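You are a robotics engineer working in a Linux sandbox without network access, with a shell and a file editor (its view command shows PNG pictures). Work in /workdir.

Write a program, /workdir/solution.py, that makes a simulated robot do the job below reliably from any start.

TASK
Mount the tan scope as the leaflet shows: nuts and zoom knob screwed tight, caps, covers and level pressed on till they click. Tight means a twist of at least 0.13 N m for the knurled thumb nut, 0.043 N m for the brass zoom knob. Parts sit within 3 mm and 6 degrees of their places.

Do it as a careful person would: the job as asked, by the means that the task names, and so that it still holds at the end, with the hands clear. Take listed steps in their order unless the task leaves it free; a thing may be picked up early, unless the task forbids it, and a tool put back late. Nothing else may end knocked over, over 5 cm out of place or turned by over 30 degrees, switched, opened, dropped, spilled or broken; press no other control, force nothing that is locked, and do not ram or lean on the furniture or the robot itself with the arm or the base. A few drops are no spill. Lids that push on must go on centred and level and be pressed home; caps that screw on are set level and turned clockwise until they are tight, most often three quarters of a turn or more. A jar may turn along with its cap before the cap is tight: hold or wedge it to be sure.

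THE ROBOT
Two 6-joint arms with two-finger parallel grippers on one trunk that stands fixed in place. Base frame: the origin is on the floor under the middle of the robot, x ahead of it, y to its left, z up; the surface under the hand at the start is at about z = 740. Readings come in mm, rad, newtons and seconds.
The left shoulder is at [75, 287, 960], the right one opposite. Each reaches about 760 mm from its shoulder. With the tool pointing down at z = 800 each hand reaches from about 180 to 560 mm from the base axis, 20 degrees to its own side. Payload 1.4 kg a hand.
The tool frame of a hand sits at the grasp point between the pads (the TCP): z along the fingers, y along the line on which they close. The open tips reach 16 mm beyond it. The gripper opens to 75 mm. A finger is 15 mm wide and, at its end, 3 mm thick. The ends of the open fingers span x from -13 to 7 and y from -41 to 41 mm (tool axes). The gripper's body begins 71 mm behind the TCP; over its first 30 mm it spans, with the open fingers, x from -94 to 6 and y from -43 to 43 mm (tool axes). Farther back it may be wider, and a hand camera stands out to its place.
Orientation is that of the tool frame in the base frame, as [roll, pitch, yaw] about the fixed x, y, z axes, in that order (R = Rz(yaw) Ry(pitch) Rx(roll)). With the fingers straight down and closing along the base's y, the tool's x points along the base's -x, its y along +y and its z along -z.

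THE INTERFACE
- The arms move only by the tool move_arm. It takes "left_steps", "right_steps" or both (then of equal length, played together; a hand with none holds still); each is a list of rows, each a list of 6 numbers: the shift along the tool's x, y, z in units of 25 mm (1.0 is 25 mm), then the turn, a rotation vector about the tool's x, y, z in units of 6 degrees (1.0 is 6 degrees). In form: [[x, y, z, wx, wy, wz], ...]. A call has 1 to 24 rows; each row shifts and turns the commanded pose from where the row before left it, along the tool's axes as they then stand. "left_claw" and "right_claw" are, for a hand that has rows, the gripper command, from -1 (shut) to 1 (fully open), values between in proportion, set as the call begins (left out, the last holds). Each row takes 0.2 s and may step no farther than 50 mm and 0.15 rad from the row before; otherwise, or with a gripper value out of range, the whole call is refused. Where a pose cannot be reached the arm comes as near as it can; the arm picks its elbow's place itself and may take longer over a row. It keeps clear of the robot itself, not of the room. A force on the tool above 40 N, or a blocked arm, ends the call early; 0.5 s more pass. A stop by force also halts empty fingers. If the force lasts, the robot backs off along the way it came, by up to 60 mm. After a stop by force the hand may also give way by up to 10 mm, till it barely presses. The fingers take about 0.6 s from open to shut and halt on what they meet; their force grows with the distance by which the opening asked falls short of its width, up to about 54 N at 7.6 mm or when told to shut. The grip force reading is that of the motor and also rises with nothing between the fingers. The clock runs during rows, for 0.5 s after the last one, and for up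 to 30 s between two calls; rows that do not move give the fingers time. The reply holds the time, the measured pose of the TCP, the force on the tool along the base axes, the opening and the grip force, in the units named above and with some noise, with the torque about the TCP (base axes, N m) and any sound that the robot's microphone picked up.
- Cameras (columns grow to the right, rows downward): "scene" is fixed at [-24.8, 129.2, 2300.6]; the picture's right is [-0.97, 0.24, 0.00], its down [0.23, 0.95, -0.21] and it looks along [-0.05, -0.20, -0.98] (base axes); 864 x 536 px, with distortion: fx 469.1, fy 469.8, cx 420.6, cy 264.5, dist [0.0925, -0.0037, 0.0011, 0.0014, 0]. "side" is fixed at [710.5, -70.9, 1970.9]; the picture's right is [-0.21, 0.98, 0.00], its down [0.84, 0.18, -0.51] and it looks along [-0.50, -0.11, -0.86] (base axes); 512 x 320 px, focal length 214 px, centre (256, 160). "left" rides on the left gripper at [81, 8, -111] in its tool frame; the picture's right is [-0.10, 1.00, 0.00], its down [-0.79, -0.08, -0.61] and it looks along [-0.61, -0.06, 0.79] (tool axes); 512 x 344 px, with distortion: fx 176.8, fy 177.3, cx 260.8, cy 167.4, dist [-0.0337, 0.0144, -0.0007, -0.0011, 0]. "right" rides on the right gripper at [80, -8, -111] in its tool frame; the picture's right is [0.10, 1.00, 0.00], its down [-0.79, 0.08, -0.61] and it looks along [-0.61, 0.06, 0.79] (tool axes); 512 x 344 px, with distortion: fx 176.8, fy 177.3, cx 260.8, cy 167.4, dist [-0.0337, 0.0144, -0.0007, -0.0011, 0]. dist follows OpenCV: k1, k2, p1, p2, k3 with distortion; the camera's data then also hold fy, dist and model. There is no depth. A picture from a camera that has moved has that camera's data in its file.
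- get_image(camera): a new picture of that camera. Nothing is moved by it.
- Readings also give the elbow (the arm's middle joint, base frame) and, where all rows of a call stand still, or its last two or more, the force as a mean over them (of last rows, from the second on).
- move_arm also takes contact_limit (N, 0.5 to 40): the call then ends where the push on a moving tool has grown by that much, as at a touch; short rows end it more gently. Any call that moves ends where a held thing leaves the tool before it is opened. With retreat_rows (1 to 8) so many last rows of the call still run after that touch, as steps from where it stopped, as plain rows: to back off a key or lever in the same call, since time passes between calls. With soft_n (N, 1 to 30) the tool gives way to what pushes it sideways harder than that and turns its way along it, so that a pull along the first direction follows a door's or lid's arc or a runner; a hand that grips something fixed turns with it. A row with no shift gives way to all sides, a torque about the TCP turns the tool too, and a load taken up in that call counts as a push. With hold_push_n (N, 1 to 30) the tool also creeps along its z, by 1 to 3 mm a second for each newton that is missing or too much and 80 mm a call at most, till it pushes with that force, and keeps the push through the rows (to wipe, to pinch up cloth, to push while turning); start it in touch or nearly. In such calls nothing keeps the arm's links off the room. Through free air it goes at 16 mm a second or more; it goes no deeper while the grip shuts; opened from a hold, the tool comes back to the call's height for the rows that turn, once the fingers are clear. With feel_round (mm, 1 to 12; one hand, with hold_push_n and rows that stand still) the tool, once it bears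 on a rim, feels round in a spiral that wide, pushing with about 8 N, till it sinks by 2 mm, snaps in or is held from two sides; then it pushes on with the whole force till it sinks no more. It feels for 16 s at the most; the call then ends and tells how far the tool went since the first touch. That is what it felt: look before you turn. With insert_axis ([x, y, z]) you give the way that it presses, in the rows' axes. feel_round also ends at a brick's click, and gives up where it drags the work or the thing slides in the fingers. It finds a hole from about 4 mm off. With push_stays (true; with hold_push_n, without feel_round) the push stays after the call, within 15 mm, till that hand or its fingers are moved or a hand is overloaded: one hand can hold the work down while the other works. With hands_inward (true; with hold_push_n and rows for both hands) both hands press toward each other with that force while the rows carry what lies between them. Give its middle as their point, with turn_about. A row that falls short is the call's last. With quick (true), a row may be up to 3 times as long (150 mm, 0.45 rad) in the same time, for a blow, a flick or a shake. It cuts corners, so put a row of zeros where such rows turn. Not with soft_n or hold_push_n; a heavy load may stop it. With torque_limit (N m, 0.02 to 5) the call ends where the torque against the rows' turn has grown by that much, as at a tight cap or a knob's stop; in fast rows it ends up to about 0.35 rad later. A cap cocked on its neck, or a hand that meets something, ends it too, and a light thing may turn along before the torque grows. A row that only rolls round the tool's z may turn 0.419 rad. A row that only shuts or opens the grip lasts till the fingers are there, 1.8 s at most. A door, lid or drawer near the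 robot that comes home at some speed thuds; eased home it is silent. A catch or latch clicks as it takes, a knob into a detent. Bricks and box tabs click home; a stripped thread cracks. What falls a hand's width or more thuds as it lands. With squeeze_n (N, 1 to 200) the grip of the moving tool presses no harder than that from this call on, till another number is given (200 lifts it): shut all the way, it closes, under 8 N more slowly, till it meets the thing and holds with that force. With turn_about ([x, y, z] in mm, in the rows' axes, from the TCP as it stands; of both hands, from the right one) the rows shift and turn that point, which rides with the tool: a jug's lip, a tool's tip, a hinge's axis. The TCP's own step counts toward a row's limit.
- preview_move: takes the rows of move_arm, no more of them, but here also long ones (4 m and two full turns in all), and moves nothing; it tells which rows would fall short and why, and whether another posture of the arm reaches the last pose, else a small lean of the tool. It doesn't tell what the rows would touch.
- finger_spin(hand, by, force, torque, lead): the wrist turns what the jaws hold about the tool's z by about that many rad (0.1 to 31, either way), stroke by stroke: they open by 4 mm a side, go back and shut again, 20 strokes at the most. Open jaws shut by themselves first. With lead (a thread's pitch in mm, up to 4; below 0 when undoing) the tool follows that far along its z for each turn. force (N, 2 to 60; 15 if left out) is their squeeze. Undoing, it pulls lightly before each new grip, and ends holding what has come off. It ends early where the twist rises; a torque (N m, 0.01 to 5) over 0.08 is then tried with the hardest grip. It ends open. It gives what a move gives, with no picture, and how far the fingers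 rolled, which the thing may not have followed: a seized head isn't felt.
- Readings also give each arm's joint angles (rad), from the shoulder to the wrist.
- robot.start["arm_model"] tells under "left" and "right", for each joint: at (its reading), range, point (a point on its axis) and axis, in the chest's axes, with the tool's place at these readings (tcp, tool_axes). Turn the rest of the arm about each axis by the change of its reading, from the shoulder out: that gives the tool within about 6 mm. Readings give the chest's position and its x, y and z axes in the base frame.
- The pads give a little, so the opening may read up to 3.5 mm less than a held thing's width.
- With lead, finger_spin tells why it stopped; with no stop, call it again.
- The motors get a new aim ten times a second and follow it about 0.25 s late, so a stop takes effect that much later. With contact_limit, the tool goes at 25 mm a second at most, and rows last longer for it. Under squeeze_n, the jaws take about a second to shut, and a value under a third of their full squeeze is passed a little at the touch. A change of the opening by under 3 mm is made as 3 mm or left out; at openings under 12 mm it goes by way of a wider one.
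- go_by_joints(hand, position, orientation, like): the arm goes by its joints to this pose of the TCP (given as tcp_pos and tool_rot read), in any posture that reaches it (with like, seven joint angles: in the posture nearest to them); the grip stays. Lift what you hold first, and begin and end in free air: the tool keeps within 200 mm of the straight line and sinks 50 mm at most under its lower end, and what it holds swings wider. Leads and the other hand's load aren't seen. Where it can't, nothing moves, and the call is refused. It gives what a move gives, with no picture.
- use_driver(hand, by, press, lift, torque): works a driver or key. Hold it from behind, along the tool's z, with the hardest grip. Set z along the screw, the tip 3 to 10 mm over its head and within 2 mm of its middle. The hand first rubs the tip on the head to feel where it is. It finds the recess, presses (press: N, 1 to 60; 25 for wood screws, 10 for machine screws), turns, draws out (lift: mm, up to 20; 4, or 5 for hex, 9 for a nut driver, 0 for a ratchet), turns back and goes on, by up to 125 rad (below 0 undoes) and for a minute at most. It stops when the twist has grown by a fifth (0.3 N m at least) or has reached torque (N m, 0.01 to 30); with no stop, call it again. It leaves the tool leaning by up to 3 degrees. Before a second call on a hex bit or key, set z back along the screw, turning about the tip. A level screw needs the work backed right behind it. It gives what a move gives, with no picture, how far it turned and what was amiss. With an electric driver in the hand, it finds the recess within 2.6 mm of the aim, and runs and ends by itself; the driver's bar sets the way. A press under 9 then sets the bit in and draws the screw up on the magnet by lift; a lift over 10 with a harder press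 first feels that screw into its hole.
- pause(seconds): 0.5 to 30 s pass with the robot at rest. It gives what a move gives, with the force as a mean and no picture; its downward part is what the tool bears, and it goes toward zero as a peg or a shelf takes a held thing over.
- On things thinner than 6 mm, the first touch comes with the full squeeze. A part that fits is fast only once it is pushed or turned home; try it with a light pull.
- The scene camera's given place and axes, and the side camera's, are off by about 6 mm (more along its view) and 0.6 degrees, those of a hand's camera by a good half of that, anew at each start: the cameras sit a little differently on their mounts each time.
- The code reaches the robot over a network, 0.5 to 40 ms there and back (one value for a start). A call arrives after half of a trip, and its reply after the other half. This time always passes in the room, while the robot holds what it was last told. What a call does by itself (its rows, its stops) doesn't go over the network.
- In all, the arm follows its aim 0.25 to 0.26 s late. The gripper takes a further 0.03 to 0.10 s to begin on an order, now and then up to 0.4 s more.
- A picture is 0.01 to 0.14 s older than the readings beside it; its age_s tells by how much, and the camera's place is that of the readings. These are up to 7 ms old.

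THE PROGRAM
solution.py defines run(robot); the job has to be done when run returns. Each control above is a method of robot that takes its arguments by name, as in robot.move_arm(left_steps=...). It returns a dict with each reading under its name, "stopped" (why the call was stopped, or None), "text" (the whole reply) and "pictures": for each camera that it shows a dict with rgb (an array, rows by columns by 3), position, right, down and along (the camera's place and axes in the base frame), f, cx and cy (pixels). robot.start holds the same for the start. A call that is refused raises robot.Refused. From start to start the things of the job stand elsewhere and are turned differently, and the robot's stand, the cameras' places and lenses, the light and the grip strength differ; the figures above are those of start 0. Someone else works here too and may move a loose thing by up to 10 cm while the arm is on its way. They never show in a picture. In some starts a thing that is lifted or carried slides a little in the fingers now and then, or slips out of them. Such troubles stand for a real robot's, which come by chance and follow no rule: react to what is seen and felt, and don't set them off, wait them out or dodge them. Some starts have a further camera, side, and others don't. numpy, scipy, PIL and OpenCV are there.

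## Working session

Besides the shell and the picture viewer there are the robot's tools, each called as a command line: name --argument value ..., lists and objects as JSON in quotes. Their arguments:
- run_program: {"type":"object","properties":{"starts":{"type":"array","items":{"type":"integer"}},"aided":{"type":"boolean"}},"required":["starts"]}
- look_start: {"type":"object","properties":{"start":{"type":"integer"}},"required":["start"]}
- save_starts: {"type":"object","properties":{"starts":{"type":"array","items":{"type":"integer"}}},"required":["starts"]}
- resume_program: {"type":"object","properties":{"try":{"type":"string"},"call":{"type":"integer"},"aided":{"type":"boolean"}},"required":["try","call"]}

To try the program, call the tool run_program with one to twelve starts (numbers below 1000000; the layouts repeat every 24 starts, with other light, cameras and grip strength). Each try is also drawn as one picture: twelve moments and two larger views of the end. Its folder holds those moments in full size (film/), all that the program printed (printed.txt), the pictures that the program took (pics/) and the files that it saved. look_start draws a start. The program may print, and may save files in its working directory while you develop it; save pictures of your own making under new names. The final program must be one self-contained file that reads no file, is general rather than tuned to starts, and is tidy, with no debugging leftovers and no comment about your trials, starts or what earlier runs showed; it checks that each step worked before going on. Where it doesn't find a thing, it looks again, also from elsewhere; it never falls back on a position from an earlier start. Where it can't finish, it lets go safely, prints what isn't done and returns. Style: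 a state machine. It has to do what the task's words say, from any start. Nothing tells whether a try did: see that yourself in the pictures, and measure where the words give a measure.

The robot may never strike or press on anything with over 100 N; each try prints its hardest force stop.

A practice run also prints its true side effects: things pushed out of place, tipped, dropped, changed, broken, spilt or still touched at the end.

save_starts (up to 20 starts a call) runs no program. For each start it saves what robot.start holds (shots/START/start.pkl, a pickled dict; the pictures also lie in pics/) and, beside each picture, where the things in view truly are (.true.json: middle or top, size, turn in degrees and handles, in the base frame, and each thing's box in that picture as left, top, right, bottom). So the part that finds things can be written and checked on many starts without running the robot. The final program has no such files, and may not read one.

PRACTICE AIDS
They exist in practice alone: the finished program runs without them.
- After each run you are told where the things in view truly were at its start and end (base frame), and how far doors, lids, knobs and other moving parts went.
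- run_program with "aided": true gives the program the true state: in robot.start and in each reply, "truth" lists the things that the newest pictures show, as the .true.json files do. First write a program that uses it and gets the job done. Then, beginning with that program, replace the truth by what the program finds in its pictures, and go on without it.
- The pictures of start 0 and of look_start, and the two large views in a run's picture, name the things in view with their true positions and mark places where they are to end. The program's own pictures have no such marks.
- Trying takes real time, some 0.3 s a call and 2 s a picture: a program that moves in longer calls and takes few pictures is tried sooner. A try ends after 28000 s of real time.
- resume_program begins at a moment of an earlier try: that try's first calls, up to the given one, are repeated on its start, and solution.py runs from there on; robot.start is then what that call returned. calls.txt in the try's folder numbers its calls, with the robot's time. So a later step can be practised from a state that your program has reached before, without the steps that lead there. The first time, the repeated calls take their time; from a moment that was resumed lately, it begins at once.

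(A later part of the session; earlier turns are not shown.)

```bash
cd /workdir; cat src/i_search.py src/j_plan.py
```

```text
# ---------------------------------------------------------------------------
# Finding parts: whatever the known scene doesn't explain is matched against their shapes
# ---------------------------------------------------------------------------

# How the board's stands hold some of the parts. These are only the first guesses to be tested.
ON_STANDS = {
    "scope": pose((110, 215, 34.4)),
    "knob": pose((-20, -370, 24)),
    "small cap": pose((-70, 281, 14), rot(Y, -90)),
    "big cover": pose((-74, -164, 29), rot(X, 90)),
    "small cover": pose((-59, 364, 23.6), rot(X, -90)),
}
STANDING = spreads((2, 2, 0.5), (1, 1, 2))


class Sighting:
    """A part of some kind at a pose on the board, and how well that explains a picture."""

    def __init__(self, kind, local, spread, score=0.0, area=0.0, share=0.0):
        self.kind, self.local, self.spread, self.area, self.share = kind, local, spread, area, share
        self.quality = score / max(area, 1)
        self.merit = score * (0.5 + share) * usualness(SHAPES[kind], local)
        self.convincing = area > 45 and self.quality + share > 0.72 and min(self.quality, share) > 0.2

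    @property
    def middle(self):
        return apply(self.local, SHAPES[self.kind].centre)


class Search:
    """One view, set against the scene without some of its parts."""

    def __init__(self, world, view, without=()):
        self.world, self.picture, self.eye = world, view.picture, view.eye
        picture = view.picture
        self.tones = tone(picture.opponent)
        self.flat = picture.flat(np.moveaxis(np.mgrid[:picture.height, :picture.width][::-1], 0, -1))
        self.scene = [(body.mesh, self.eye @ world.on_board(body))
                      for body in world.fixtures + world.resting() if body not in without] + view.moving
        coarse = self.flat[::2, ::2]
        self.depth, owner, material = (
            np.kron(value.reshape(coarse.shape[:2]), np.ones((2, 2), int))[:picture.height, :picture.width]
            for value in cast(self.scene, coarse.reshape(-1, 2))[:3])
        self.background = np.full(material.shape, -np.inf)
        for index in np.unique(material):
            near = grown(material == index, 2)
            self.background[near] = np.maximum(self.background[near], likelihood(self.tones[near], index))
        self.on_table = (owner >= 0) & (owner < len(world.fixtures))
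        self.places = apply(inverse(self.eye), rays_of(self.flat) * np.minimum(self.depth, 1e4)[..., None])
        self.odds = functools.cache(self.odds_of)

    def odds_of(self, material):
        """For each pixel, from -1 to 1: whether it looks more like this material than like the scene."""
        rival = np.maximum(self.background, likelihood(tone(PALETTE)[material], material) - 4.5)
        return np.float32(np.clip((likelihood(self.tones, material) - rival) / 2.5, -1, 1))

    def any_odds(self, mesh):
        return np.max([self.odds(material) for material in mesh.colours], 0)

    def window(self, mesh, local):
        """The rows and columns that the mesh covers, with a margin."""
        pixels = self.picture.pixels(flatten(apply(self.eye @ local, mesh.vertices)))
        low = np.clip(pixels.min(0) - 5, 0, 1e4).astype(int)
        high = np.clip(pixels.max(0) + 6, 0, 1e4).astype(int)
        stride = 1 + int(mesh.radius * self.picture.focal[0] / norm(apply(self.eye @ local, mesh.centre)) / 36)
        return slice(low[1], high[1], stride), slice(low[0], high[0], stride)

    def stamp(self, mesh, local, window):
        """The mesh's depth and material at each pixel of a window."""
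        flat = self.flat[window]
        depth, _, material, _ = cast([(mesh, self.eye @ local)], flat.reshape(-1, 2))
        return depth.reshape(flat.shape[:2]), material.reshape(flat.shape[:2])

    def judge(self, kind, local, spread):
        """Fits the part's outline near a pose, then counts the pixels for and against it."""
        mesh = SHAPES[kind]
        doubt = both(self.eye) @ np.diag(spread ** 2) @ both(self.eye).T
        fit = Fit(self.picture, self.scene + [(mesh, self.eye @ local)], [len(self.scene)], doubt)
        local = inverse(self.eye) @ fit.motion() @ self.eye @ local
        window = self.window(mesh, local)
        if not self.flat[window].size or (self.eye @ local)[2, 3] < 40:
            return Sighting(kind, local, spread)
        depth, material = self.stamp(mesh, local, window)
        seen = depth < self.depth[window] + 2
        score = sum(self.odds(index)[window][seen & (material == index)].sum() for index in np.unique(material))
        ring = grown(seen, 3) & ~grown(seen, 1)
        score -= 0.7 * np.maximum(self.any_odds(mesh)[window][ring], 0).sum()
        cell = window[0].step ** 2
        return Sighting(kind, local, spread, score * cell, seen.sum() * cell, fit.share)

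    def blobs(self, mesh, region):
        """Masks of unexplained patches that have the mesh's colours and about its size."""
        odd = (cv2.blur(self.any_odds(mesh), (3, 3)) > 0) & self.on_table
        count, labels = cv2.connectedComponents(cv2.morphologyEx(np.uint8(odd), cv2.MORPH_OPEN, np.ones((3, 3))))
        areas = np.bincount(labels[labels > 0], (self.depth[labels > 0] / self.picture.focal[0]) ** 2, count)
        sizes = np.sort(np.ptp(mesh.vertices, axis=0))
        fitting = (areas > 0.25 * sizes[0] * sizes[1]) & (areas < 6 * sizes[1] * sizes[2])
        masks = [labels == label for label in np.flatnonzero(fitting)]
        return [mask for mask in masks if region(np.median(self.places[mask], 0))]

    def point_at(self, pixel, height):
        """Where a pixel's ray passes a height above the board."""
        camera, ray = inverse(self.eye)[:3, 3], rays_of(self.picture.flat(pixel)) @ self.eye[:3, :3]
        return camera + ray * (height - camera[2]) / ray[2]

    def slide(self, mesh, local, reach):
        """Slides the mesh's image about by some pixels. Gives the best score, its shift and the image's area."""
        window = self.window(mesh, local)
        material, stride = self.stamp(mesh, local, window)[1], window[0].step
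        if not material.any():
            return 0, np.zeros(2), 1
        slack = stride * math.ceil(reach / stride)
        rows, columns = (np.clip(part.start - slack + stride * np.arange(size + 2 * slack // stride), 0, limit - 1)
                         for part, size, limit in zip(window, material.shape, self.depth.shape))
        scores = sum(cv2.matchTemplate(self.odds(index)[np.ix_(rows, columns)], np.float32(material == index), cv2.TM_CCORR)
                     for index in np.unique(material[material > 0]))
        shift = np.array(np.unravel_index(scores.argmax(), scores.shape)[::-1]) * stride - slack
        return scores.max() * stride ** 2, shift, np.count_nonzero(material) * stride ** 2

    def guesses(self, mesh, blob):
        """The best few ways to lay the mesh over a blob."""
        pixels = np.argwhere(blob)[:, ::-1]
        floor = self.world.floor_at(np.median(self.places[blob], 0))
        results = []
        for rest in mesh.rests:
            middle = apply(rest, mesh.centre)
            place = self.point_at(pixels.mean(0), floor + middle[2])
            step = 360 / np.clip(round(mesh.radius), 16, 72)
            for yaw in np.arange(0, 360 / len(mesh.spins) if abs(rest[2, 2]) > 0.99 else 360, step):
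                local = pose(place, rot(Z, yaw)) @ pose(-middle) @ rest
                score, shift, area = self.slide(mesh, local, 2 + np.ptp(pixels, axis=0).max() / 3)
                if score > 0.15 * area:
                    results.append((score * usualness(mesh, local), local, place, shift))
        best = []
        results.sort(key=lambda result: -result[0])
        for score, local, place, shift in results:
            if score > 0.75 * results[0][0] and all(mesh.turn_between(local, other) > 40 for other in best):
                best.append(shifted(local, self.point_at(pixels.mean(0) + shift, place[2]) - place))
        return best[:3]

    def sightings(self, kind, region):
        """The convincing sightings of one kind of part within a region of the board's frame."""
        mesh = SHAPES[kind]
        found = [self.judge(kind, local, self.world.lie_of(mesh, local))
                 for blob in self.blobs(mesh, region) for local in self.guesses(mesh, blob)]
        return [sighting for sighting in found if sighting.convincing]


def usualness(mesh, local):
    """Most parts stand upright and nuts lie flat; another attitude has to fit clearly better."""
    usual = 90 if mesh is SHAPES["nut"] else 0
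    return 1.0 if abs(angle_between(local[:3, 2], Z) - usual) < 9 else 0.8


def work_area(place):
    return (np.abs(place[:2] - (20, 0)) < BOARD_HALF + (68, 50)).all()


def adopt(world, sightings):
    """Gives missing parts the places of the best sightings, as far as those are free."""
    for sighting in sorted(sightings, key=lambda sighting: -sighting.merit):
        part = next((part for part in world.parts if part.kind == sighting.kind and not part.found), None)
        if part and not any(overlap(part.mesh, sighting.local, other.mesh, world.on_board(other))
                            for other in world.resting()):
            part.set(world.board, sighting.local, sighting.spread)
            part.found = True


def overlap(mesh, frame, other, other_frame):
    """Whether two shapes would take up much the same room."""
    if norm(apply(frame, mesh.centre) - apply(other_frame, other.centre)) > mesh.radius + other.radius:
        return False
    if mesh.radius > other.radius:
        return overlap(other, other_frame, mesh, frame)
    points = apply(inverse(other_frame) @ frame, mesh.cloud)
    return (other.hull.gaps(points.T) < 1).mean() > 0.2


def discover(world, views, parts):
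    """Looks for these parts afresh in some views: first on their stands, then anywhere in the work area."""
    def missing():
        return sorted({part.kind for part in parts if not part.found})

    for part in parts:
        part.found = part.found and part.kind in ON_STANDS
    for view in views:
        kinds = [kind for kind in missing() if kind in ON_STANDS]
        search = kinds and not view.sightings and Search(world, view)
        sightings = [search.judge(kind, ON_STANDS[kind], STANDING) for kind in kinds if search]
        adopt(world, [sighting for sighting in sightings if sighting.convincing])
    for view in views:
        kinds = [kind for kind in missing() if kind not in view.sightings]
        search = kinds and Search(world, view)
        view.sightings.update({kind: search.sightings(kind, work_area) for kind in kinds})
    adopt(world, [sighting for view in views for kind in missing() for sighting in view.sightings[kind]])
    return not missing()


def confirm(world, view, part):
    """Whether a close view shows the part as it is believed to lie. If not, the part takes
    the place that fits better, or counts as lost."""
    search, local = Search(world, view, [part]), world.on_board(part)
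    here = search.judge(part.kind, local, spreads(0.7, 1.5))
    reach = 0.6 * part.mesh.radius + 8 if here.convincing else 150
    rivals = search.sightings(part.kind, lambda place: norm((place - here.middle)[:2]) < reach + 25)
    rivals = [rival for rival in rivals if norm(rival.middle - here.middle) < reach]
    if here.convincing and all(rival.merit < 1.12 * here.merit for rival in rivals):
        return True
    part.found = False
    adopt(world, rivals)
    return False


def grown(mask, pixels):
    return cv2.dilate(np.uint8(mask), np.ones((2 * pixels + 1,) * 2)) > 0
# ---------------------------------------------------------------------------
# Planning: routes through free air, and grips that suit both ends of a move
# ---------------------------------------------------------------------------

BACK_OFF = 30.0


def joint_path(corners):
    """A finely sampled path along joint-space corners, with the corners rounded."""
    path = [corners[0]]
    for start, end in zip(corners, corners[1:]):
        count = math.ceil(np.abs(end - start) @ (500, 450, 350, 250, 150, 100) / 25)
        path += [start + (end - start) * k / count for k in range(1, count + 1)]
    path = np.array(path)
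    for _ in range(3):
        path[1:-1] = (path[:-2] + 2 * path[1:-1] + path[2:]) / 4
    return path


def route(world, arm, goal, opening):
    """The lowest joint path to a tool pose that keeps the hand and its load clear."""
    hulls = list(hand_hulls(*sorted((round(opening), round(arm.hand.opening)))))
    if arm.held:
        hulls.append(Hull(apply(arm.held.local, arm.held.mesh.vertices)))
    corners = np.vstack([hull.corners for hull in hulls])
    clearance = Clearance(world)
    ends = [(arm.links.joints, arm.tool), (arm.joints_for(goal), goal)]
    gaps = [clearance.of(hulls, tool) for _, tool in ends]

    def rise(joints, tool, height):
        lift = height - apply(clearance.to_board @ tool, corners)[:, 2].min()
        lifts = np.linspace(0, max(lift, 0), math.ceil(max(lift, 0) / 20) + 1)[1:]
        return [joints] + [np.clip(arm.joints_for(shifted(tool, Z * step)), LOWEST + 0.04, HIGHEST - 0.04)
                           for step in lifts]

    def lack(joints):
        tool = arm.tool_at(joints)
        need = min([22] + [gap - 3 + 0.1 * norm(tool[:3, 3] - end[:3, 3]) for gap, (_, end) in zip(gaps, ends)])
        return need - clearance.of(hulls, tool)

    lacks = []
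    for height in (-50, 60, 100, 130, 160, 200, 250):
        path = joint_path(rise(*ends[0], height) + rise(*ends[1], height)[::-1])
        lacks.append((max([0] + [lack(joints) for joints in path[1:-1]]), height, path))
        if lacks[-1][0] <= 0:
            break
    worst, _, path = min(lacks, key=lambda option: option[:2])
    if worst > 6:
        raise Trouble("no free way for the %s hand" % arm.side)
    return path


def reach_cost(arm, tools):
    """Grows towards the joints' limits; infinite out of reach and on the other arm's side."""
    room = room_in_joints(arm.joints_for(tools))
    wrists = tools[:, :3, 3] - tools[:, :3, :3] @ WRIST_TO_TCP
    own_side = np.minimum(tools[:, 1, 3] * arm.sign, wrists[:, 1] * arm.sign) > -230
    return np.where((room > 0.03) & own_side, 0.12 / np.maximum(room, 0.03), np.inf)


def vantage(world, target, distance):
    """An arm and a tool pose from which its camera sees a point from above, past the fingers."""
    yaws, leans = np.mgrid[-60:61:15, -15:41:5].reshape(2, -1)
    options = []
    for arm in world.arms:
        aim = pose(-arm.mount[:3, 3] - distance * (rot(Y, -17) @ Z))
        tools = np.array([pose(target, hand_axes(yaw, lean)) @ aim for yaw, lean in zip(yaws, leans)])
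        costs = reach_cost(arm, tools) + np.abs(yaws) / 40 + np.abs(leans + 5) / 15 - arm.sign * target[1] / 200
        options += [(cost, arm, tool) for cost, tool in zip(costs, tools) if np.isfinite(cost)]
    clearance = Clearance(world)
    for _, arm, tool in sorted(options, key=lambda option: option[0])[:20]:
        if clearance.of(hand_hulls(75, 75), tool) > 20:
            return arm, tool
    return None, None


class Grip:
    """A tool pose in a part's frame, with the part's width between the pads about a point of it."""

    def __init__(self, local, point, width, cost=0.0, play=13.0):
        self.local, self.point, self.width, self.cost = local, np.array(point, float), width, cost
        self.opening = min(width + play, WIDEST)
        self.hulls = hand_hulls(width, self.opening)
        self.corners = np.vstack([hull.corners for hull in self.hulls])

    def fits(self, mesh):
        """Whether only the pads touch the part."""
        points = apply(inverse(self.local), mesh.cloud).T
        return all(hull.distance(points, 8) > margin ** 2 - 1.9 for hull, margin in zip(self.hulls, HULL_MARGINS))


def grip_at(point, closing, approach, width, depth, **details):
    """The point lies between the pads, 'depth' beyond the TCP."""
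    axes = np.array([np.cross(closing, approach), closing, approach]).T
    return Grip(pose(np.asarray(point) - axes @ (-1, 0, depth), axes), point, width, **details)


class Stance:
    """One way for a hand to be at a part: the part's frame, the tool's pose, and what it costs."""

    def __init__(self, frame, tool, cost):
        self.frame, self.tool, self.cost = frame, tool, cost


class Site:
    """A place where a part is taken or left: its equally good frames there, and the way up from them."""

    def __init__(self, clearance, frames, way_up=BACK_OFF * Z):
        self.clearance, self.frames, self.way_up = clearance, frames, way_up
        self.leasts, self.stances = {}, {}

    def tools(self, grip):
        """The part's frames, the tool's poses and their costs. The fingers should close level."""
        tools = self.frames @ grip.local
        return self.frames, tools, 8 * np.abs(tools[:, 2, 1])

    def passages(self, tools):
        """The other poses that the tool has to take here."""
        raised = tools.copy()
        raised[..., :3, 3] += self.way_up
        return [tools @ pose((0, 0, -BACK_OFF)), raised]

    def options(self, arm, grip):
        """As 'tools', with the cost of reaching them added."""
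        frames, tools, costs = self.tools(grip)
        reach = reach_cost(arm, np.concatenate([tools] + self.passages(tools)))
        above = self.clearance.over_floor(grip.corners, tools).min(1) > 1
        return frames, tools, np.where(above, costs + reach.reshape(-1, len(tools)).max(0), np.inf)

    def least(self, arm, grip):
        """A lower bound of the stance's cost."""
        if (arm, grip) not in self.leasts:
            self.leasts[arm, grip] = self.options(arm, grip)[2].min()
        return self.leasts[arm, grip]

    def stance(self, arm, grip):
        """The cheapest stance that is clear of everything, or None."""
        if (arm, grip) not in self.stances:
            self.stances[arm, grip] = self.best_stance(arm, grip)
        return self.stances[arm, grip]

    def best_stance(self, arm, grip):
        frames, tools, costs = self.options(arm, grip)
        best, bound = None, 20.0
        for index in np.argsort(costs):
            if costs[index] >= bound - 0.2:
                break
            gap = self.clearance.of_hand(grip.hulls, tools[index])
            for tool in self.passages(tools[index]):
                gap = min(gap, self.clearance.of_hand(grip.hulls, tool)) if gap > 1 else gap
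            if gap > 1:
                cost = costs[index] + max(10 / gap - 1.5, 0) + self.clearance.overhang(tools[index]) / 25
                if cost < bound:
                    best, bound = Stance(frames[index], tools[index], cost), cost
        return best


class Source(Site):
    """Where a part lies. A light one may be taken askew, and rights itself between the pads."""

    def __init__(self, clearance, part):
        super().__init__(clearance, part.pose @ part.mesh.spins)
        self.slants = [0] if part.mesh.round or part.kind == "scope" else [0, 7, -7, 14, -14, 21, -21, 28, -28]

    def tools(self, grip):
        frames, tools, costs = super().tools(grip)
        if len(self.slants) == 1:
            return frames, tools, costs
        slanted = []
        for slant, (frame, tool) in itertools.product(self.slants, zip(frames, tools)):
            point = apply(frame, grip.point)
            slanted.append(pose(point, rot(unit(np.cross(tool[:3, 1], Z)), slant)) @ pose(-point) @ tool)
        count = len(self.slants)
        return (np.tile(frames, (count, 1, 1)), np.array(slanted),
                np.tile(costs, count) + np.repeat(np.abs(self.slants) / 6, len(frames)))


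class Seat(Site):
    """Where a step's part is to go."""

    def __init__(self, clearance, step, seat):
        super().__init__(clearance, seat @ SHAPES[step.kind].spins, (step.entry + 15) * seat[:3, 2])
        self.step, self.seat = step, seat

    def tools(self, grip):
        drops = np.repeat(self.step.drops, len(self.frames))
        frames = np.tile(self.frames, (len(self.step.drops), 1, 1))
        frames[:, :3, 3] += np.outer(drops, self.seat[:3, 2])
        lever = math.hypot(*grip.local[:2, 2]) if self.step.snaps else 0
        return frames, frames @ grip.local, (drops - drops[0]) / 5 + lever

    def passages(self, tools):
        twist = self.seat @ pose(rotation=rot(Z, -self.step.twist)) @ inverse(self.seat)
        return super().passages(tools) + ([twist @ tools] if self.step.twist else [])


def free_sites(world, part, clearance):
    """Ways to lay a part down again on some roomy spots of the board."""
    spots = np.mgrid[-120:91:15, -330:331:15, 0:1].reshape(3, -1).T
    places = apply(world.board.pose, spots)
    room = KDTree(clearance.things[:, :2]).query(places[:, :2])[0] - part.mesh.radius
    scores = np.minimum(room, 45) - np.abs(places[:, 0] - 360) / 12 - np.abs(np.abs(places[:, 1]) - 170) / 15
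    chosen = []
    for index in np.argsort(-scores):
        if len(chosen) < 3 and room[index] > 15 and all(norm(spots[index] - spot) > 130 for spot in chosen):
            chosen.append(spots[index])
    sites = []
    for spot, rest in itertools.product(chosen, part.mesh.rests):
        upright = rest[2, 2] > 0.999 and part.kind not in ("nut", "knob")
        if upright or abs(rest[2, 2]) < 0.04 and (part.mesh.round or abs(rest[2, 1]) > 0.999):
            middle = apply(rest, part.mesh.centre) * (1, 1, 0)
            for yaw in range(0, 360 // len(part.mesh.spins) if upright else 360, 30):
                frame = world.board.pose @ pose(spot, rot(Z, yaw)) @ pose(-middle) @ rest
                sites.append(Site(clearance, frame @ part.mesh.spins))
    return sites


class Move:
    """An arm takes a part with one grip at one site and leaves it at another."""

    def __init__(self, arm, grip, start, end):
        self.arm, self.grip, self.site = arm, grip, end
        self.take, self.leave = start.stance(arm, grip), start.stance(arm, grip) and end.stance(arm, grip)
        self.cost = grip.cost + self.take.cost + self.leave.cost if self.leave else math.inf


def plan_move(ways, start, end, bound=30.0):
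    """The cheapest move by any of these (arm, grip) pairs, or None."""
    best = None
    leasts = [grip.cost + start.least(arm, grip) + end.least(arm, grip) for arm, grip in ways]
    for index in np.argsort(leasts):
        if leasts[index] >= bound - 0.2:
            break
        move = Move(*ways[index], start, end)
        if move.cost < bound:
            best, bound = move, move.cost
    return best


def least_cost(ways, site, bound):
    """What the cheapest stance at a site costs, up to the bound."""
    for arm, grip in sorted(ways, key=lambda way: way[1].cost + site.least(*way)):
        if grip.cost + site.least(arm, grip) < bound and site.stance(arm, grip):
            bound = min(bound, grip.cost + site.stance(arm, grip).cost)
    return bound


def plan_detour(ways, start, stops, end, bound):
    """The first of the two moves by way of the best of the stops, at the cost of both, or None."""
    def handy(site):
        usable = [way for way in ways if site.least(*way) < bound and site.stance(*way)]
        return sorted(usable, key=lambda way: way[1].cost + site.stance(*way).cost)[:30]

    def least(usable, site, stop):
        return min([math.inf] + [grip.cost + site.stance(arm, grip).cost + stop.least(arm, grip) for arm, grip in usable])

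    takes, gives, best = handy(start), handy(end), None
    leasts = [least(takes, start, stop) + least(gives, end, stop) for stop in stops]
    for index in np.argsort(leasts)[:20]:
        first = leasts[index] < bound - 0.5 and plan_move(takes, start, stops[index], bound)
        second = first and plan_move(gives, stops[index], end, bound - first.cost)
        if second:
            first.cost += second.cost
            best, bound = first, first.cost
    return best
```

```bash
cd /workdir; cat src/k_kit.py src/l_skills.py; cat dev/wrap.py dev/lg.sh dev/mk.sh dev/sub.py dev/all.py
```

```text
# ---------------------------------------------------------------------------
# The leaflet's steps, and the grips that suit each part
# ---------------------------------------------------------------------------

PITCH = 0.8


class Thread:
    """loose: how far above its seat the part stands before it is turned; top and width: of its head;
    snug and firm: the twists in N m that end the running down and the tightening."""

    def __init__(self, loose, top, width, snug, firm):
        self.loose, self.top, self.width, self.snug, self.firm = loose, top, width, snug, firm


class Step:
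    """A part's seat in its host's frame. Above the seat, the part meets the host's rim at 'entry'
    and is surely in below 'inside'. It is let go at one of the 'drops'. A thread too short to
    be felt is tried by a 'twist' and a pull."""

    def __init__(self, name, kind, host, seat, entry, inside, drops=(0.0,), snaps=False, thread=None, twist=0):
        self.name, self.kind, self.host, self.seat = name, kind, host, seat
        self.entry, self.inside, self.snaps, self.thread, self.twist = entry, inside, snaps, thread, twist
        self.drops = (thread.loose,) if thread else drops
        self.falls = len(drops) > 1


NUT_THREAD = Thread(loose=4.7, top=14.5, width=20.4, snug=0.1, firm=0.27)
KNOB_THREAD = Thread(loose=4.0, top=17.0, width=14.0, snug=0.04, firm=0.085)
STEPS = [
    Step("scope", "scope", "jig", pose((0, 0, AXIS_HEIGHT)), 20, 3),
    Step("red strap", "red strap", "jig", pose((0, -STUD_Y, SADDLE_TOP)), 15.7, 12.5, drops=(4, 7, 10)),
    Step("plain strap", "plain strap", "jig", pose((0, STUD_Y, SADDLE_TOP)), 15.7, 12.5, drops=(4, 7, 10)),
    *(Step("%s %s nut" % (side, end), "nut", "jig", pose((x, y, SADDLE_TOP + EAR + 14.2)), 9.2, 7, thread=NUT_THREAD)
      for side, x in (("far", STUD_X), ("near", -STUD_X)) for end, y in (("right", -STUD_Y), ("left", STUD_Y))),
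    Step("zoom knob", "knob", "scope", pose((0, BOSS_Y, 40)), 6.3, 9, thread=KNOB_THREAD, twist=50),
    Step("large cap", "large cap", "scope", pose((0, 0, 28.7)), 13.8, 9.5, snaps=True),
    Step("small cap", "small cap", "scope", pose((-28.7, 0, 0), rot(Y, -90)), 12, 8, snaps=True),
    Step("big cover", "big cover", "scope", pose((0, -159, 0), rot(X, 90)), 13, 9, snaps=True),
    Step("small cover", "small cover", "scope", pose((0, 159, 0), rot(X, -90)), 13, 9, snaps=True),
    Step("level", "level", "red strap", pose((0, 0, SEAT_TOP - 8)), 8, 5, snaps=True),
]


def leaned(point, closing, width, leans, depths=(9, 11.5), cost=0.0, lean_cost=0.02, start=-Z, **details):
    """Grips from above the part, leaned about the closing line, with the camera on either side."""
    return [grip_at(point, sign * closing, rot(closing, lean) @ start, width, depth,
                    cost=cost + lean_cost * abs(lean) + 0.3 * (depth - depths[0]), **details)
            for lean in leans for sign in (1, -1) for depth in depths]


def round_grips(height, width, length, depths=(9, 11)):
    """Grips across a round part at some height of it, also for tight places, and grips from end to end."""
    rim = (-max(width / 2 - 7, 0), 0, 0)
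    return (leaned((0, 0, height), Y, width, range(0, 181, 10), depths, lean_cost=0)
            + leaned((0, 0, height), Y, width, range(0, 181, 15), depths[-1:], cost=3, lean_cost=0, play=6)
            + leaned(rim, Z, length, [0], (9, 11.5), cost=2, start=X))


@functools.cache
def grips_of(kind):
    slight, steep, sideways = range(0, 51, 10), range(0, 136, 15), range(-45, 46, 15)
    ends = leaned((0, 0, 4.5), X, 71.6, steep, (9, 12), cost=6, lean_cost=0)
    ears = [grip for x in (-28, 28) for grip in leaned((x, -1, EAR / 2), Z, EAR, sideways, (9,), cost=1, start=Y)]
    grips = {
        "scope": lambda: leaned((-6, 0, 0), X, 48.4, range(-50, 51, 10), (9,)) + [
            grip for angle in (0, 45, 90, 135)
            for grip in leaned((0, 0, 27), rot(Z, angle) @ X, 22, range(-30, 31, 10), (9,), cost=7)],
        "red strap": lambda: (leaned((0, 0, 22), Y, 19.6, slight) + ends + ears
                              + leaned((0, 0, 24.5), X, 21.6, steep, (10, 12), cost=1, lean_cost=0)),
        "plain strap": lambda: leaned((0, 0, 17.5), Y, 19.6, slight, (8,)) + ends + ears,
        "level": lambda: (leaned((0, 0, 15), Y, 15.2, slight, (10, 12))
                          + leaned((0, 0, 14), X, 29.2, steep, (10, 12), cost=0.5, lean_cost=0)
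                          + leaned((0, -1, 14), Z, 12, sideways, (9, 11.5), cost=2, start=Y)),
        "nut": lambda: round_grips(8.7, 20.4, 29),
        "knob": lambda: round_grips(10, 14, 34, (9, 12)),
        "large cap": lambda: round_grips(2.5, 33.8, 20),
        "small cap": lambda: round_grips(2.5, 28, 19.4),
        "big cover": lambda: round_grips(1, 58, 17.4, (8,)),
        "small cover": lambda: round_grips(1, 47.2, 17.4, (8,)),
    }[kind]()
    return [grip for grip in grips if grip.fits(SHAPES[kind])]


# ---------------------------------------------------------------------------
# Working in touch: guiding a part home, and screwing it down
# ---------------------------------------------------------------------------

class Descent:
    """Takes the part in a hand straight down to a frame that is fixed to a host.
    Above 'entry' it is in free air; 'aim' is a small offset to the side."""

    def __init__(self, world, arm, host, frame, up, entry):
        self.world, self.arm, self.part, self.host, self.entry = world, arm, arm.held, host, entry
        self.rest = inverse(host.pose) @ frame
        self.axes = host.pose[:3, :3].T @ align(Z, up)
        self.aim, self.twist = np.zeros(2), 0.0

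    @property
    def offset(self):
        return (apply(inverse(self.host.pose), self.part.pose[:3, 3]) - self.rest[:3, 3]) @ self.axes

    @property
    def height(self):
        return self.offset[2]

    def tool(self, height):
        frame = shifted(self.rest, self.axes @ (*self.aim, height)) @ pose(rotation=rot(Z, -self.twist))
        return self.host.pose @ frame @ inverse(self.part.local)

    def look(self):
        view = self.world.look(self.arm, [self.host])
        if not self.arm.grips():
            raise Trouble("the %s slipped out" % self.part.kind)
        return view

    def hover(self, height):
        """Holds the part at a height and looks, till the picture agrees."""
        for _ in range(3):
            self.arm.settle(self.tool(height), 1.2)
            self.look()
            if self.arm.miss(self.tool(height)) < 1.5:
                break
        if self.arm.settle(self.tool(height), 0.6, 5) > 4:
            raise Trouble("the %s can't be brought over its place" % self.part.kind)

    def command(self, height, force=0.0):
        up = self.host.pose[:3, :3] @ self.axes[:, 2]
        self.arm.drive([self.arm.command_for(self.tool(height), -force * up)], step=4)

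    def slide(self, goal):
        """Moves the part up or down by small steps; False if it is held back."""
        start = self.height
        for target in np.linspace(start, goal, math.ceil(abs(goal - start) / 2.5) + 1)[1:]:
            self.command(target)
            if abs(self.height - target) > 5:
                return False
            if min(self.height, target) > self.entry + 1.5:
                self.arm.trim += 0.5 * twist_between(self.arm.tool, self.tool(target))
        return True

    def push(self, force):
        self.command(max(self.height - 1, -2), force)

    def relax(self):
        """Takes the strain out of the arm, and leaves the part just touching."""
        self.aim = self.offset[:2]
        self.command(self.height - 1)
        self.arm.hand.loosen(PLAY)
        self.world.jig.loosen(spreads((0.5, 0.5, 0), (0, 0, 0.2)))

    def clicked(self):
        return any(word in sound for sound in self.arm.heard for word in ("snap", "click"))

    def press(self):
        """Pushes ever harder, till the part clicks."""
        for force in range(7, 32, 3):
            if not self.clicked():
                self.push(force)
        self.relax()

    def screw_in(self, degrees):
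        for self.twist in np.linspace(0, degrees, 4)[1:]:
            self.command(self.height - 3)

    def is_fast(self):
        """Whether the part resists a light pull; if it doesn't, it is drawn out."""
        if self.slide(self.height + 12):
            return False
        self.relax()
        return True

    def enter(self, step, drop):
        """One attempt to put a step's part on; after a miss it is lifted clear again."""
        self.arm.heard.clear()
        self.slide(drop if step.falls else drop - 8)
        if self.height > step.inside - 2 and not self.clicked():
            self.push(5)
            self.relax()
            self.look()
        if self.height < step.inside:
            if step.snaps:
                self.press()
                if self.clicked() or self.is_fast():
                    return True
            elif step.twist:
                self.screw_in(step.twist)
                if self.is_fast():
                    return True
            else:
                self.relax()
                return True
        self.slide(max(self.entry + 5, self.height))
        self.twist = 0.0
        return False


class Turning:
    """Screws a part down stroke by stroke, with the fingertips round its head."""

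    def __init__(self, world, part, host, step):
        self.world, self.part, self.host, self.seat, self.thread = world, part, host, step.seat, step.thread
        self.turned = 0.0
        clearance = Clearance(world, [part])
        options = [self.longest_stroke(clearance, arm, lean) for arm in world.arms for lean in (0, 10, -10, 20, -20)]
        _, self.arm, self.grip, self.first, self.last = max(options, key=lambda option: option[0])
        if self.first - self.last < 40:
            raise Trouble("no room to turn the %s" % part.kind)
        self.yaw = (self.first + self.last) / 2

    def longest_stroke(self, clearance, arm, lean):
        """A merit, the arm, the grip, and the first and last yaw of a clockwise stroke."""
        grip = grip_at((0, 0, self.thread.top - 1.5), Y, rot(Y, lean) @ -Z, self.thread.width, 9, play=8)
        seat = self.host.pose @ self.seat
        tools = np.array([seat @ pose(rotation=rot(Z, yaw)) @ grip.local for yaw in range(0, 360, 10)])
        raised = tools.copy()
        raised[:, 2, 3] += self.thread.loose
        costs = np.maximum(reach_cost(arm, tools), reach_cost(arm, raised))
        good = [cost < 1.5 and clearance.of_hand(grip.hulls, tool) > 2 for cost, tool in zip(costs, tools)]
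        count, start = max((len(list(itertools.takewhile(bool, np.roll(good, -start)))), start) for start in range(36))
        spare = max(count - 21, 0) / 2
        merit = min(count, 21) - abs(lean) / 4 + spare / 4
        return merit, arm, grip, 10 * (start + count - 1 - spare), 10 * (start + spare)

    def tool(self, yaw, above=0.0):
        height = max(self.thread.loose - PITCH * self.turned / 360, 0) + above
        return self.host.pose @ self.seat @ pose((0, 0, height), rot(Z, yaw)) @ self.grip.local

    def swing(self, yaw, pace, **options):
        """Rolls the hand about the part, 'pace' degrees a row; False if the twist stopped it."""
        shares = np.linspace(0, 1, min(math.ceil(abs(yaw - self.yaw) / pace) + 2, 24) + 1)[1:]
        yaws = self.yaw + (yaw - self.yaw) * (shares / 2 + (1 - np.cos(np.pi * shares)) / 4)
        arrived = self.arm.drive([self.arm.command_for(self.tool(between)) for between in yaws], **options)
        middle = (self.yaw + yaw) / 2
        self.yaw = middle + twist_between(self.tool(middle), self.arm.tool)[5] / DEG
        return arrived

    def look(self):
        self.world.jig.loosen(spreads((0.7, 0.7, 0), (0, 0, 0.4)))
        self.world.look(self.arm, [self.host])

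    def stroke(self, firm, look):
        """Takes a new grip and turns. Gives whether the twist ended it, and how far it went."""
        arm, middle = self.arm, (self.first + self.last) / 2
        start, end = (middle + 20, middle - 20) if firm else (self.first, self.last)
        self.swing(start, 20, quick=True)
        if look:
            self.look()
        if arm.settle(self.tool(start), 1.5, 3) > 5:
            raise Trouble("the fingers can't get round the %s" % self.part.kind)
        if abs(arm.fingers(0, squeeze_n=200 if firm else 12) - self.thread.width + 0.7) > 3:
            raise Trouble("the fingers missed the %s" % self.part.kind)
        self.yaw = start
        if firm:
            stopped = not self.swing(end, 2, torque_limit=self.thread.firm)
        else:
            stopped = not self.swing(end, 15, torque_limit=self.thread.snug, quick=True)
        arm.fingers(self.grip.opening)
        self.turned += start - self.yaw
        self.part.local = self.seat @ pose((0, 0, max(self.thread.loose - PITCH * self.turned / 360, 0)))
        return stopped, start - self.yaw

    def tighten(self):
        """Runs the part down with a light grip, then makes firm strokes till two of them hardly turn it."""
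        expected = 360 * self.thread.loose / PITCH
        firm, short_strokes = False, 0
        for count in itertools.count(1):
            stopped, gain = self.stroke(firm, count % 4 == 0 or firm and not short_strokes)
            short_strokes = short_strokes + 1 if firm and stopped and gain < 15 else 0
            if short_strokes == 2:
                return
            if self.turned > 2.2 * expected or count > 120:
                raise Trouble("the %s doesn't get tight" % self.part.kind)
            firm = stopped or not firm and self.turned > 1.2 * expected


# dev wrapper: logs everything the job does
RESUME=None
def sid(): return int(os.getcwd().split('start')[-1].split('_')[0])
CTX={}
def truth_near(w,part):
    rec=w.arms[0].robot; T=rec.truth or []
    B=[t for t in T if t['name']=='green work board']
    if B: CTX['B']=np.array([*B[0]['centre'][:2],752.]); CTX['Byaw']=B[0]['yaw']
    if 'B' not in CTX or not T: return ''
    c=apply(w.on_board(part),part.mesh.centre)
    ts=sorted([t for t in T if TN.get(t['name'])==part.kind or part.kind=='jig' and 'jig' in t['name']],key=lambda t:norm(np.array(t['centre'])-CTX['B']-c))
    return 'bel %s'%c.round(1)+(' true %s y%d t%d'%((np.array(ts[0]['centre'])-CTX['B']).astype(int),ts[0]['yaw'],ts[0]['tilt']) if ts else '')
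def wrap(cls,name,after=None,before=None):
    f=getattr(cls,name) if cls else globals()[name]
    @functools.wraps(f)
    def g(*a,**k):
        b=before(*a,**k) if before else None; t=time.process_time(); r=f(*a,**k)
        if after: after(r,b,time.process_time()-t,*a,**k)
        return r
    if cls: setattr(cls,name,g)
    else: globals()[name]=g
def a_look(view,T0,dt,w,arm,watch=(),picture=None):
    n=arm.robot.n
    log('   look',n,arm.side,tw(twist_between(T0,inverse(w.board.pose)@arm.tool)),fitstr(view.fits),'jig',tw(twist_between(pose(),w.jig.local)),'%.1fs'%dt)
    if arm.held: log('    held',tw(twist_between(inverse(CTX['job'].move.grip.local),arm.held.local)),truth_near(w,arm.held))
    open(f'v_{n:04d}_{arm.side}.pkl','wb').write(dumps(([(b.kind,inverse(arm.camera.pose)@b.pose) for b in w.bodies()],[a.hand.opening for a in w.arms],arm.gain)))
wrap(World,'look',a_look,lambda w,arm,*a,**k:inverse(w.board.pose)@arm.tool)
def a_send(r,b,dt,arm,rows,opening=None,**k):
    extra=[l for l in arm.text.split('\n') if l and not l.startswith(('left','right','time_s','chest','stopped'))]
    if arm.stopped or extra: log('   !',arm.robot.n,arm.side,(arm.stopped or '')[:110],extra)
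    if opening is not None and len(rows)<3: log('   fingers',arm.robot.n,opening,'->',arm.hand.opening,arm.robot.last[arm.side+'_gripper_force'])
wrap(Arm,'send',a_send)
def force(arm): return np.array(arm.robot.last[arm.side+'_contact_force'])
def a_settle(r,n,dt,arm,tool,*a): log('   settle %.1f in %d'%(r,arm.robot.n-n),'trim',tw(arm.trim))
wrap(Arm,'settle',a_settle,lambda arm,*a:arm.robot.n)
def a_cmd(r,b,dt,d,h,f=0):
    e=twist_between(d.tool(h),d.arm.tool)
    log('   cmd',d.arm.robot.n,'h %.1f f %d'%(h,f),'off',d.offset.round(1),'rot',(e[3:]/DEG).round(1),'F',(force(d.arm)@d.host.pose[:3,:3]@d.axes).round(0),truth_near(d.world,d.part))
wrap(Descent,'command',a_cmd)
wrap(Descent,'enter',lambda r,b,dt,d,step,drop:log('  ENTER',step.name,r,'aim',b,'h %.1f'%d.height),lambda d,*a:d.aim.round(1))
def a_stroke(r,b,dt,t,firm,look): log('   stroke',t.arm.robot.n,'firm' if firm else '','stop' if r[0] else '','%.0f'%r[1],'sum %.2f'%(t.turned/360),'off',tw(twist_between(t.tool(t.yaw),t.arm.tool)),truth_near(t.world,t.part))
wrap(Turning,'stroke',a_stroke)
wrap(Turning,'__init__',lambda r,b,dt,t,*a:log('  turning',t.arm.side,t.first,t.last,'lean %.0f'%angle_between(t.grip.local[:3,2],-Z),'%.1fs'%dt))
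def sg(s): return '%s %s tilt %.0f a%.0f q%.2f s%.2f m%.0f%s'%(s.kind,s.middle.round(),angle_between(s.local[:3,2],Z),s.area,s.quality,s.share,s.merit,'*'*int(s.convincing))
def a_judge(r,b,dt,*a):
    if CTX.get('conf'): log('    judge',sg(r))
wrap(Search,'judge',a_judge)
def a_conf(r,b,dt,w,view,part): CTX['conf']=0; log('  confirm',part.kind,r,part.found,truth_near(w,part),'%.1fs'%dt)
wrap(None,'confirm',a_conf,lambda *a:CTX.update(conf=1))
def a_disc(r,b,dt,w,views,parts):
    log('  discover',len(views),r,[p.kind for p in parts if not p.found],'%.1fs'%dt,'|',audit(w,alltruth(sid())) if len(parts)>5 else [truth_near(w,p) for p in parts if p.found])
wrap(None,'discover',a_disc)
def a_choose(r,b,dt,j):
    if r.__name__=='approach':
        m=j.move; log('  plan',j.part.kind,j.world.on_board(j.part)[:3,3].round(),m.arm.side,type(m.site).__name__,'cost %.1f (%.1f %.1f %.1f)'%(m.cost,m.grip.cost,m.take.cost,m.leave.cost),'w',m.grip.width,'take z,x',m.take.tool[:3,2],m.take.tool[:3,0],'leave',m.leave.tool[:3,2],m.leave.tool[:3,0],'%.1fs'%dt)
wrap(Job,'choose',a_choose)
def a_rel(r,b,dt,j):
    p=j.part; log('  released',p.kind,truth_near(j.world,p))
wrap(Job,'release',a_rel)
def a_isat(r,b,dt,j,p,frame): log('  is_at',p.kind,r,apply(inverse(frame),p.pose[:3,3]).round(1),'%.1f'%p.mesh.turn_between(p.pose,frame))
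wrap(Job,'is_at',a_isat)
def a_tight(r,b,dt,j):
    s=j.todo[0]; p=j.mounted[s]; log('  tightened',apply(inverse(j.seat_of(s)),p.pose[:3,3]).round(1),truth_near(j.world,p))
wrap(Job,'tighten',a_tight)
def state_logger(name):
    f=getattr(Job,name)
    @functools.wraps(f)
    def g(j):
        rec=j.robot; log('STATE',name,j.todo[0].name if j.todo else '-','call',rec.n,'t %.0f'%rec.t,'cpu %.0f'%time.process_time())
        if name in('choose','carry','tighten','insert','inspect','search'): save(j,name)
        try: return f(j)
        except Exception as e:
            log('TROUBLE' if isinstance(e,Trouble) else 'CRASH '+traceback.format_exc(),name,e); raise
    setattr(Job,name,g)
for _n in 'find_board survey search choose approach grasp set_aside carry insert release tighten inspect recover give_up finish'.split():
    if hasattr(Job,_n): state_logger(_n)
class _P(_P):
    def persistent_id(s,o):
        if isinstance(o,Step): return ('step',STEPS.index(o))
        if isinstance(o,Rec): return ('rec',)
        if isinstance(o,(Mesh,)): return next((('mesh',k) for k,m in SHAPES.items() if m is o),None)
        return super().persistent_id(o)
    def reducer_override(s,o):
        if isinstance(o,Site):
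            d=dict(vars(o)); d['leasts']={}; d['stances']={}; return (object.__new__,(type(o),),d)
        return NotImplemented
class _U(_U):
    def persistent_load(s,p):
        if isinstance(p,str): return globals()[p]
        return STEPS[p[1]] if p[0]=='step' else SHAPES[p[1]] if p[0]=='mesh' else CTX.get('rec')
def save(j,name): open(f'ck_{j.robot.n:04d}_{name}.pkl','wb').write(dumps(j))
def load_ck(run,n):
    f=sorted(glob.glob(f'/workdir/runs/{run}*/ck_{n:04d}_*.pkl'))[0]
    return loads(open(f,'rb').read()),f.split(f'ck_{n:04d}_')[1][:-4]
def run(robot):
    if RESUME:
        CTX['rec']=rec=Rec(robot,RESUME[1]); rec.last=robot.start; j,state=load_ck(*RESUME); CTX['job']=j
        j.run(getattr(j,state))
    else:
        rec=Rec(robot); CTX['job']=j=Job(rec); j.run()
    log('END',[s.name for s in j.todo],'t %.0f'%rec.t,'calls',rec.n,'cpu %.0f'%time.process_time())
#!/bin/bash
# lg.sh RUN from-call to-call [width] : log between two calls, fits shortened
awk -v a=$2 -v b=$3 '/^STATE/{for(i=1;i<=NF;i++) if($i=="call") c=$(i+1)} c>=a && c<=b' /workdir/runs/$1*/log.txt | sed -E 's/ (stands|small cover|big cover|small cap|large cap|level|knob|board):[0-9.]+\/[0-9]+//g; s/^ +/ /' | cut -c1-${4:-200}
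#!/bin/bash
# mk.sh experiment.py : build solution.py from src + harness + experiment
cd /workdir; cat src/?_*.py dev/harness.py "$@" > solution.py; python3 -c "import ast;ast.parse(open('/workdir/solution.py').read())"
def sub(f,a,b,n=1):
    f='/workdir/'+f; s=open(f).read(); assert s.count(a)==n,(f,a,s.count(a)); open(f,'w').write(s.replace(a,b))
import glob
for _f in sorted(glob.glob('/workdir/src/?_*.py'))+['/workdir/dev/harness.py']: exec(compile(open(_f).read(),_f,'exec'))
```

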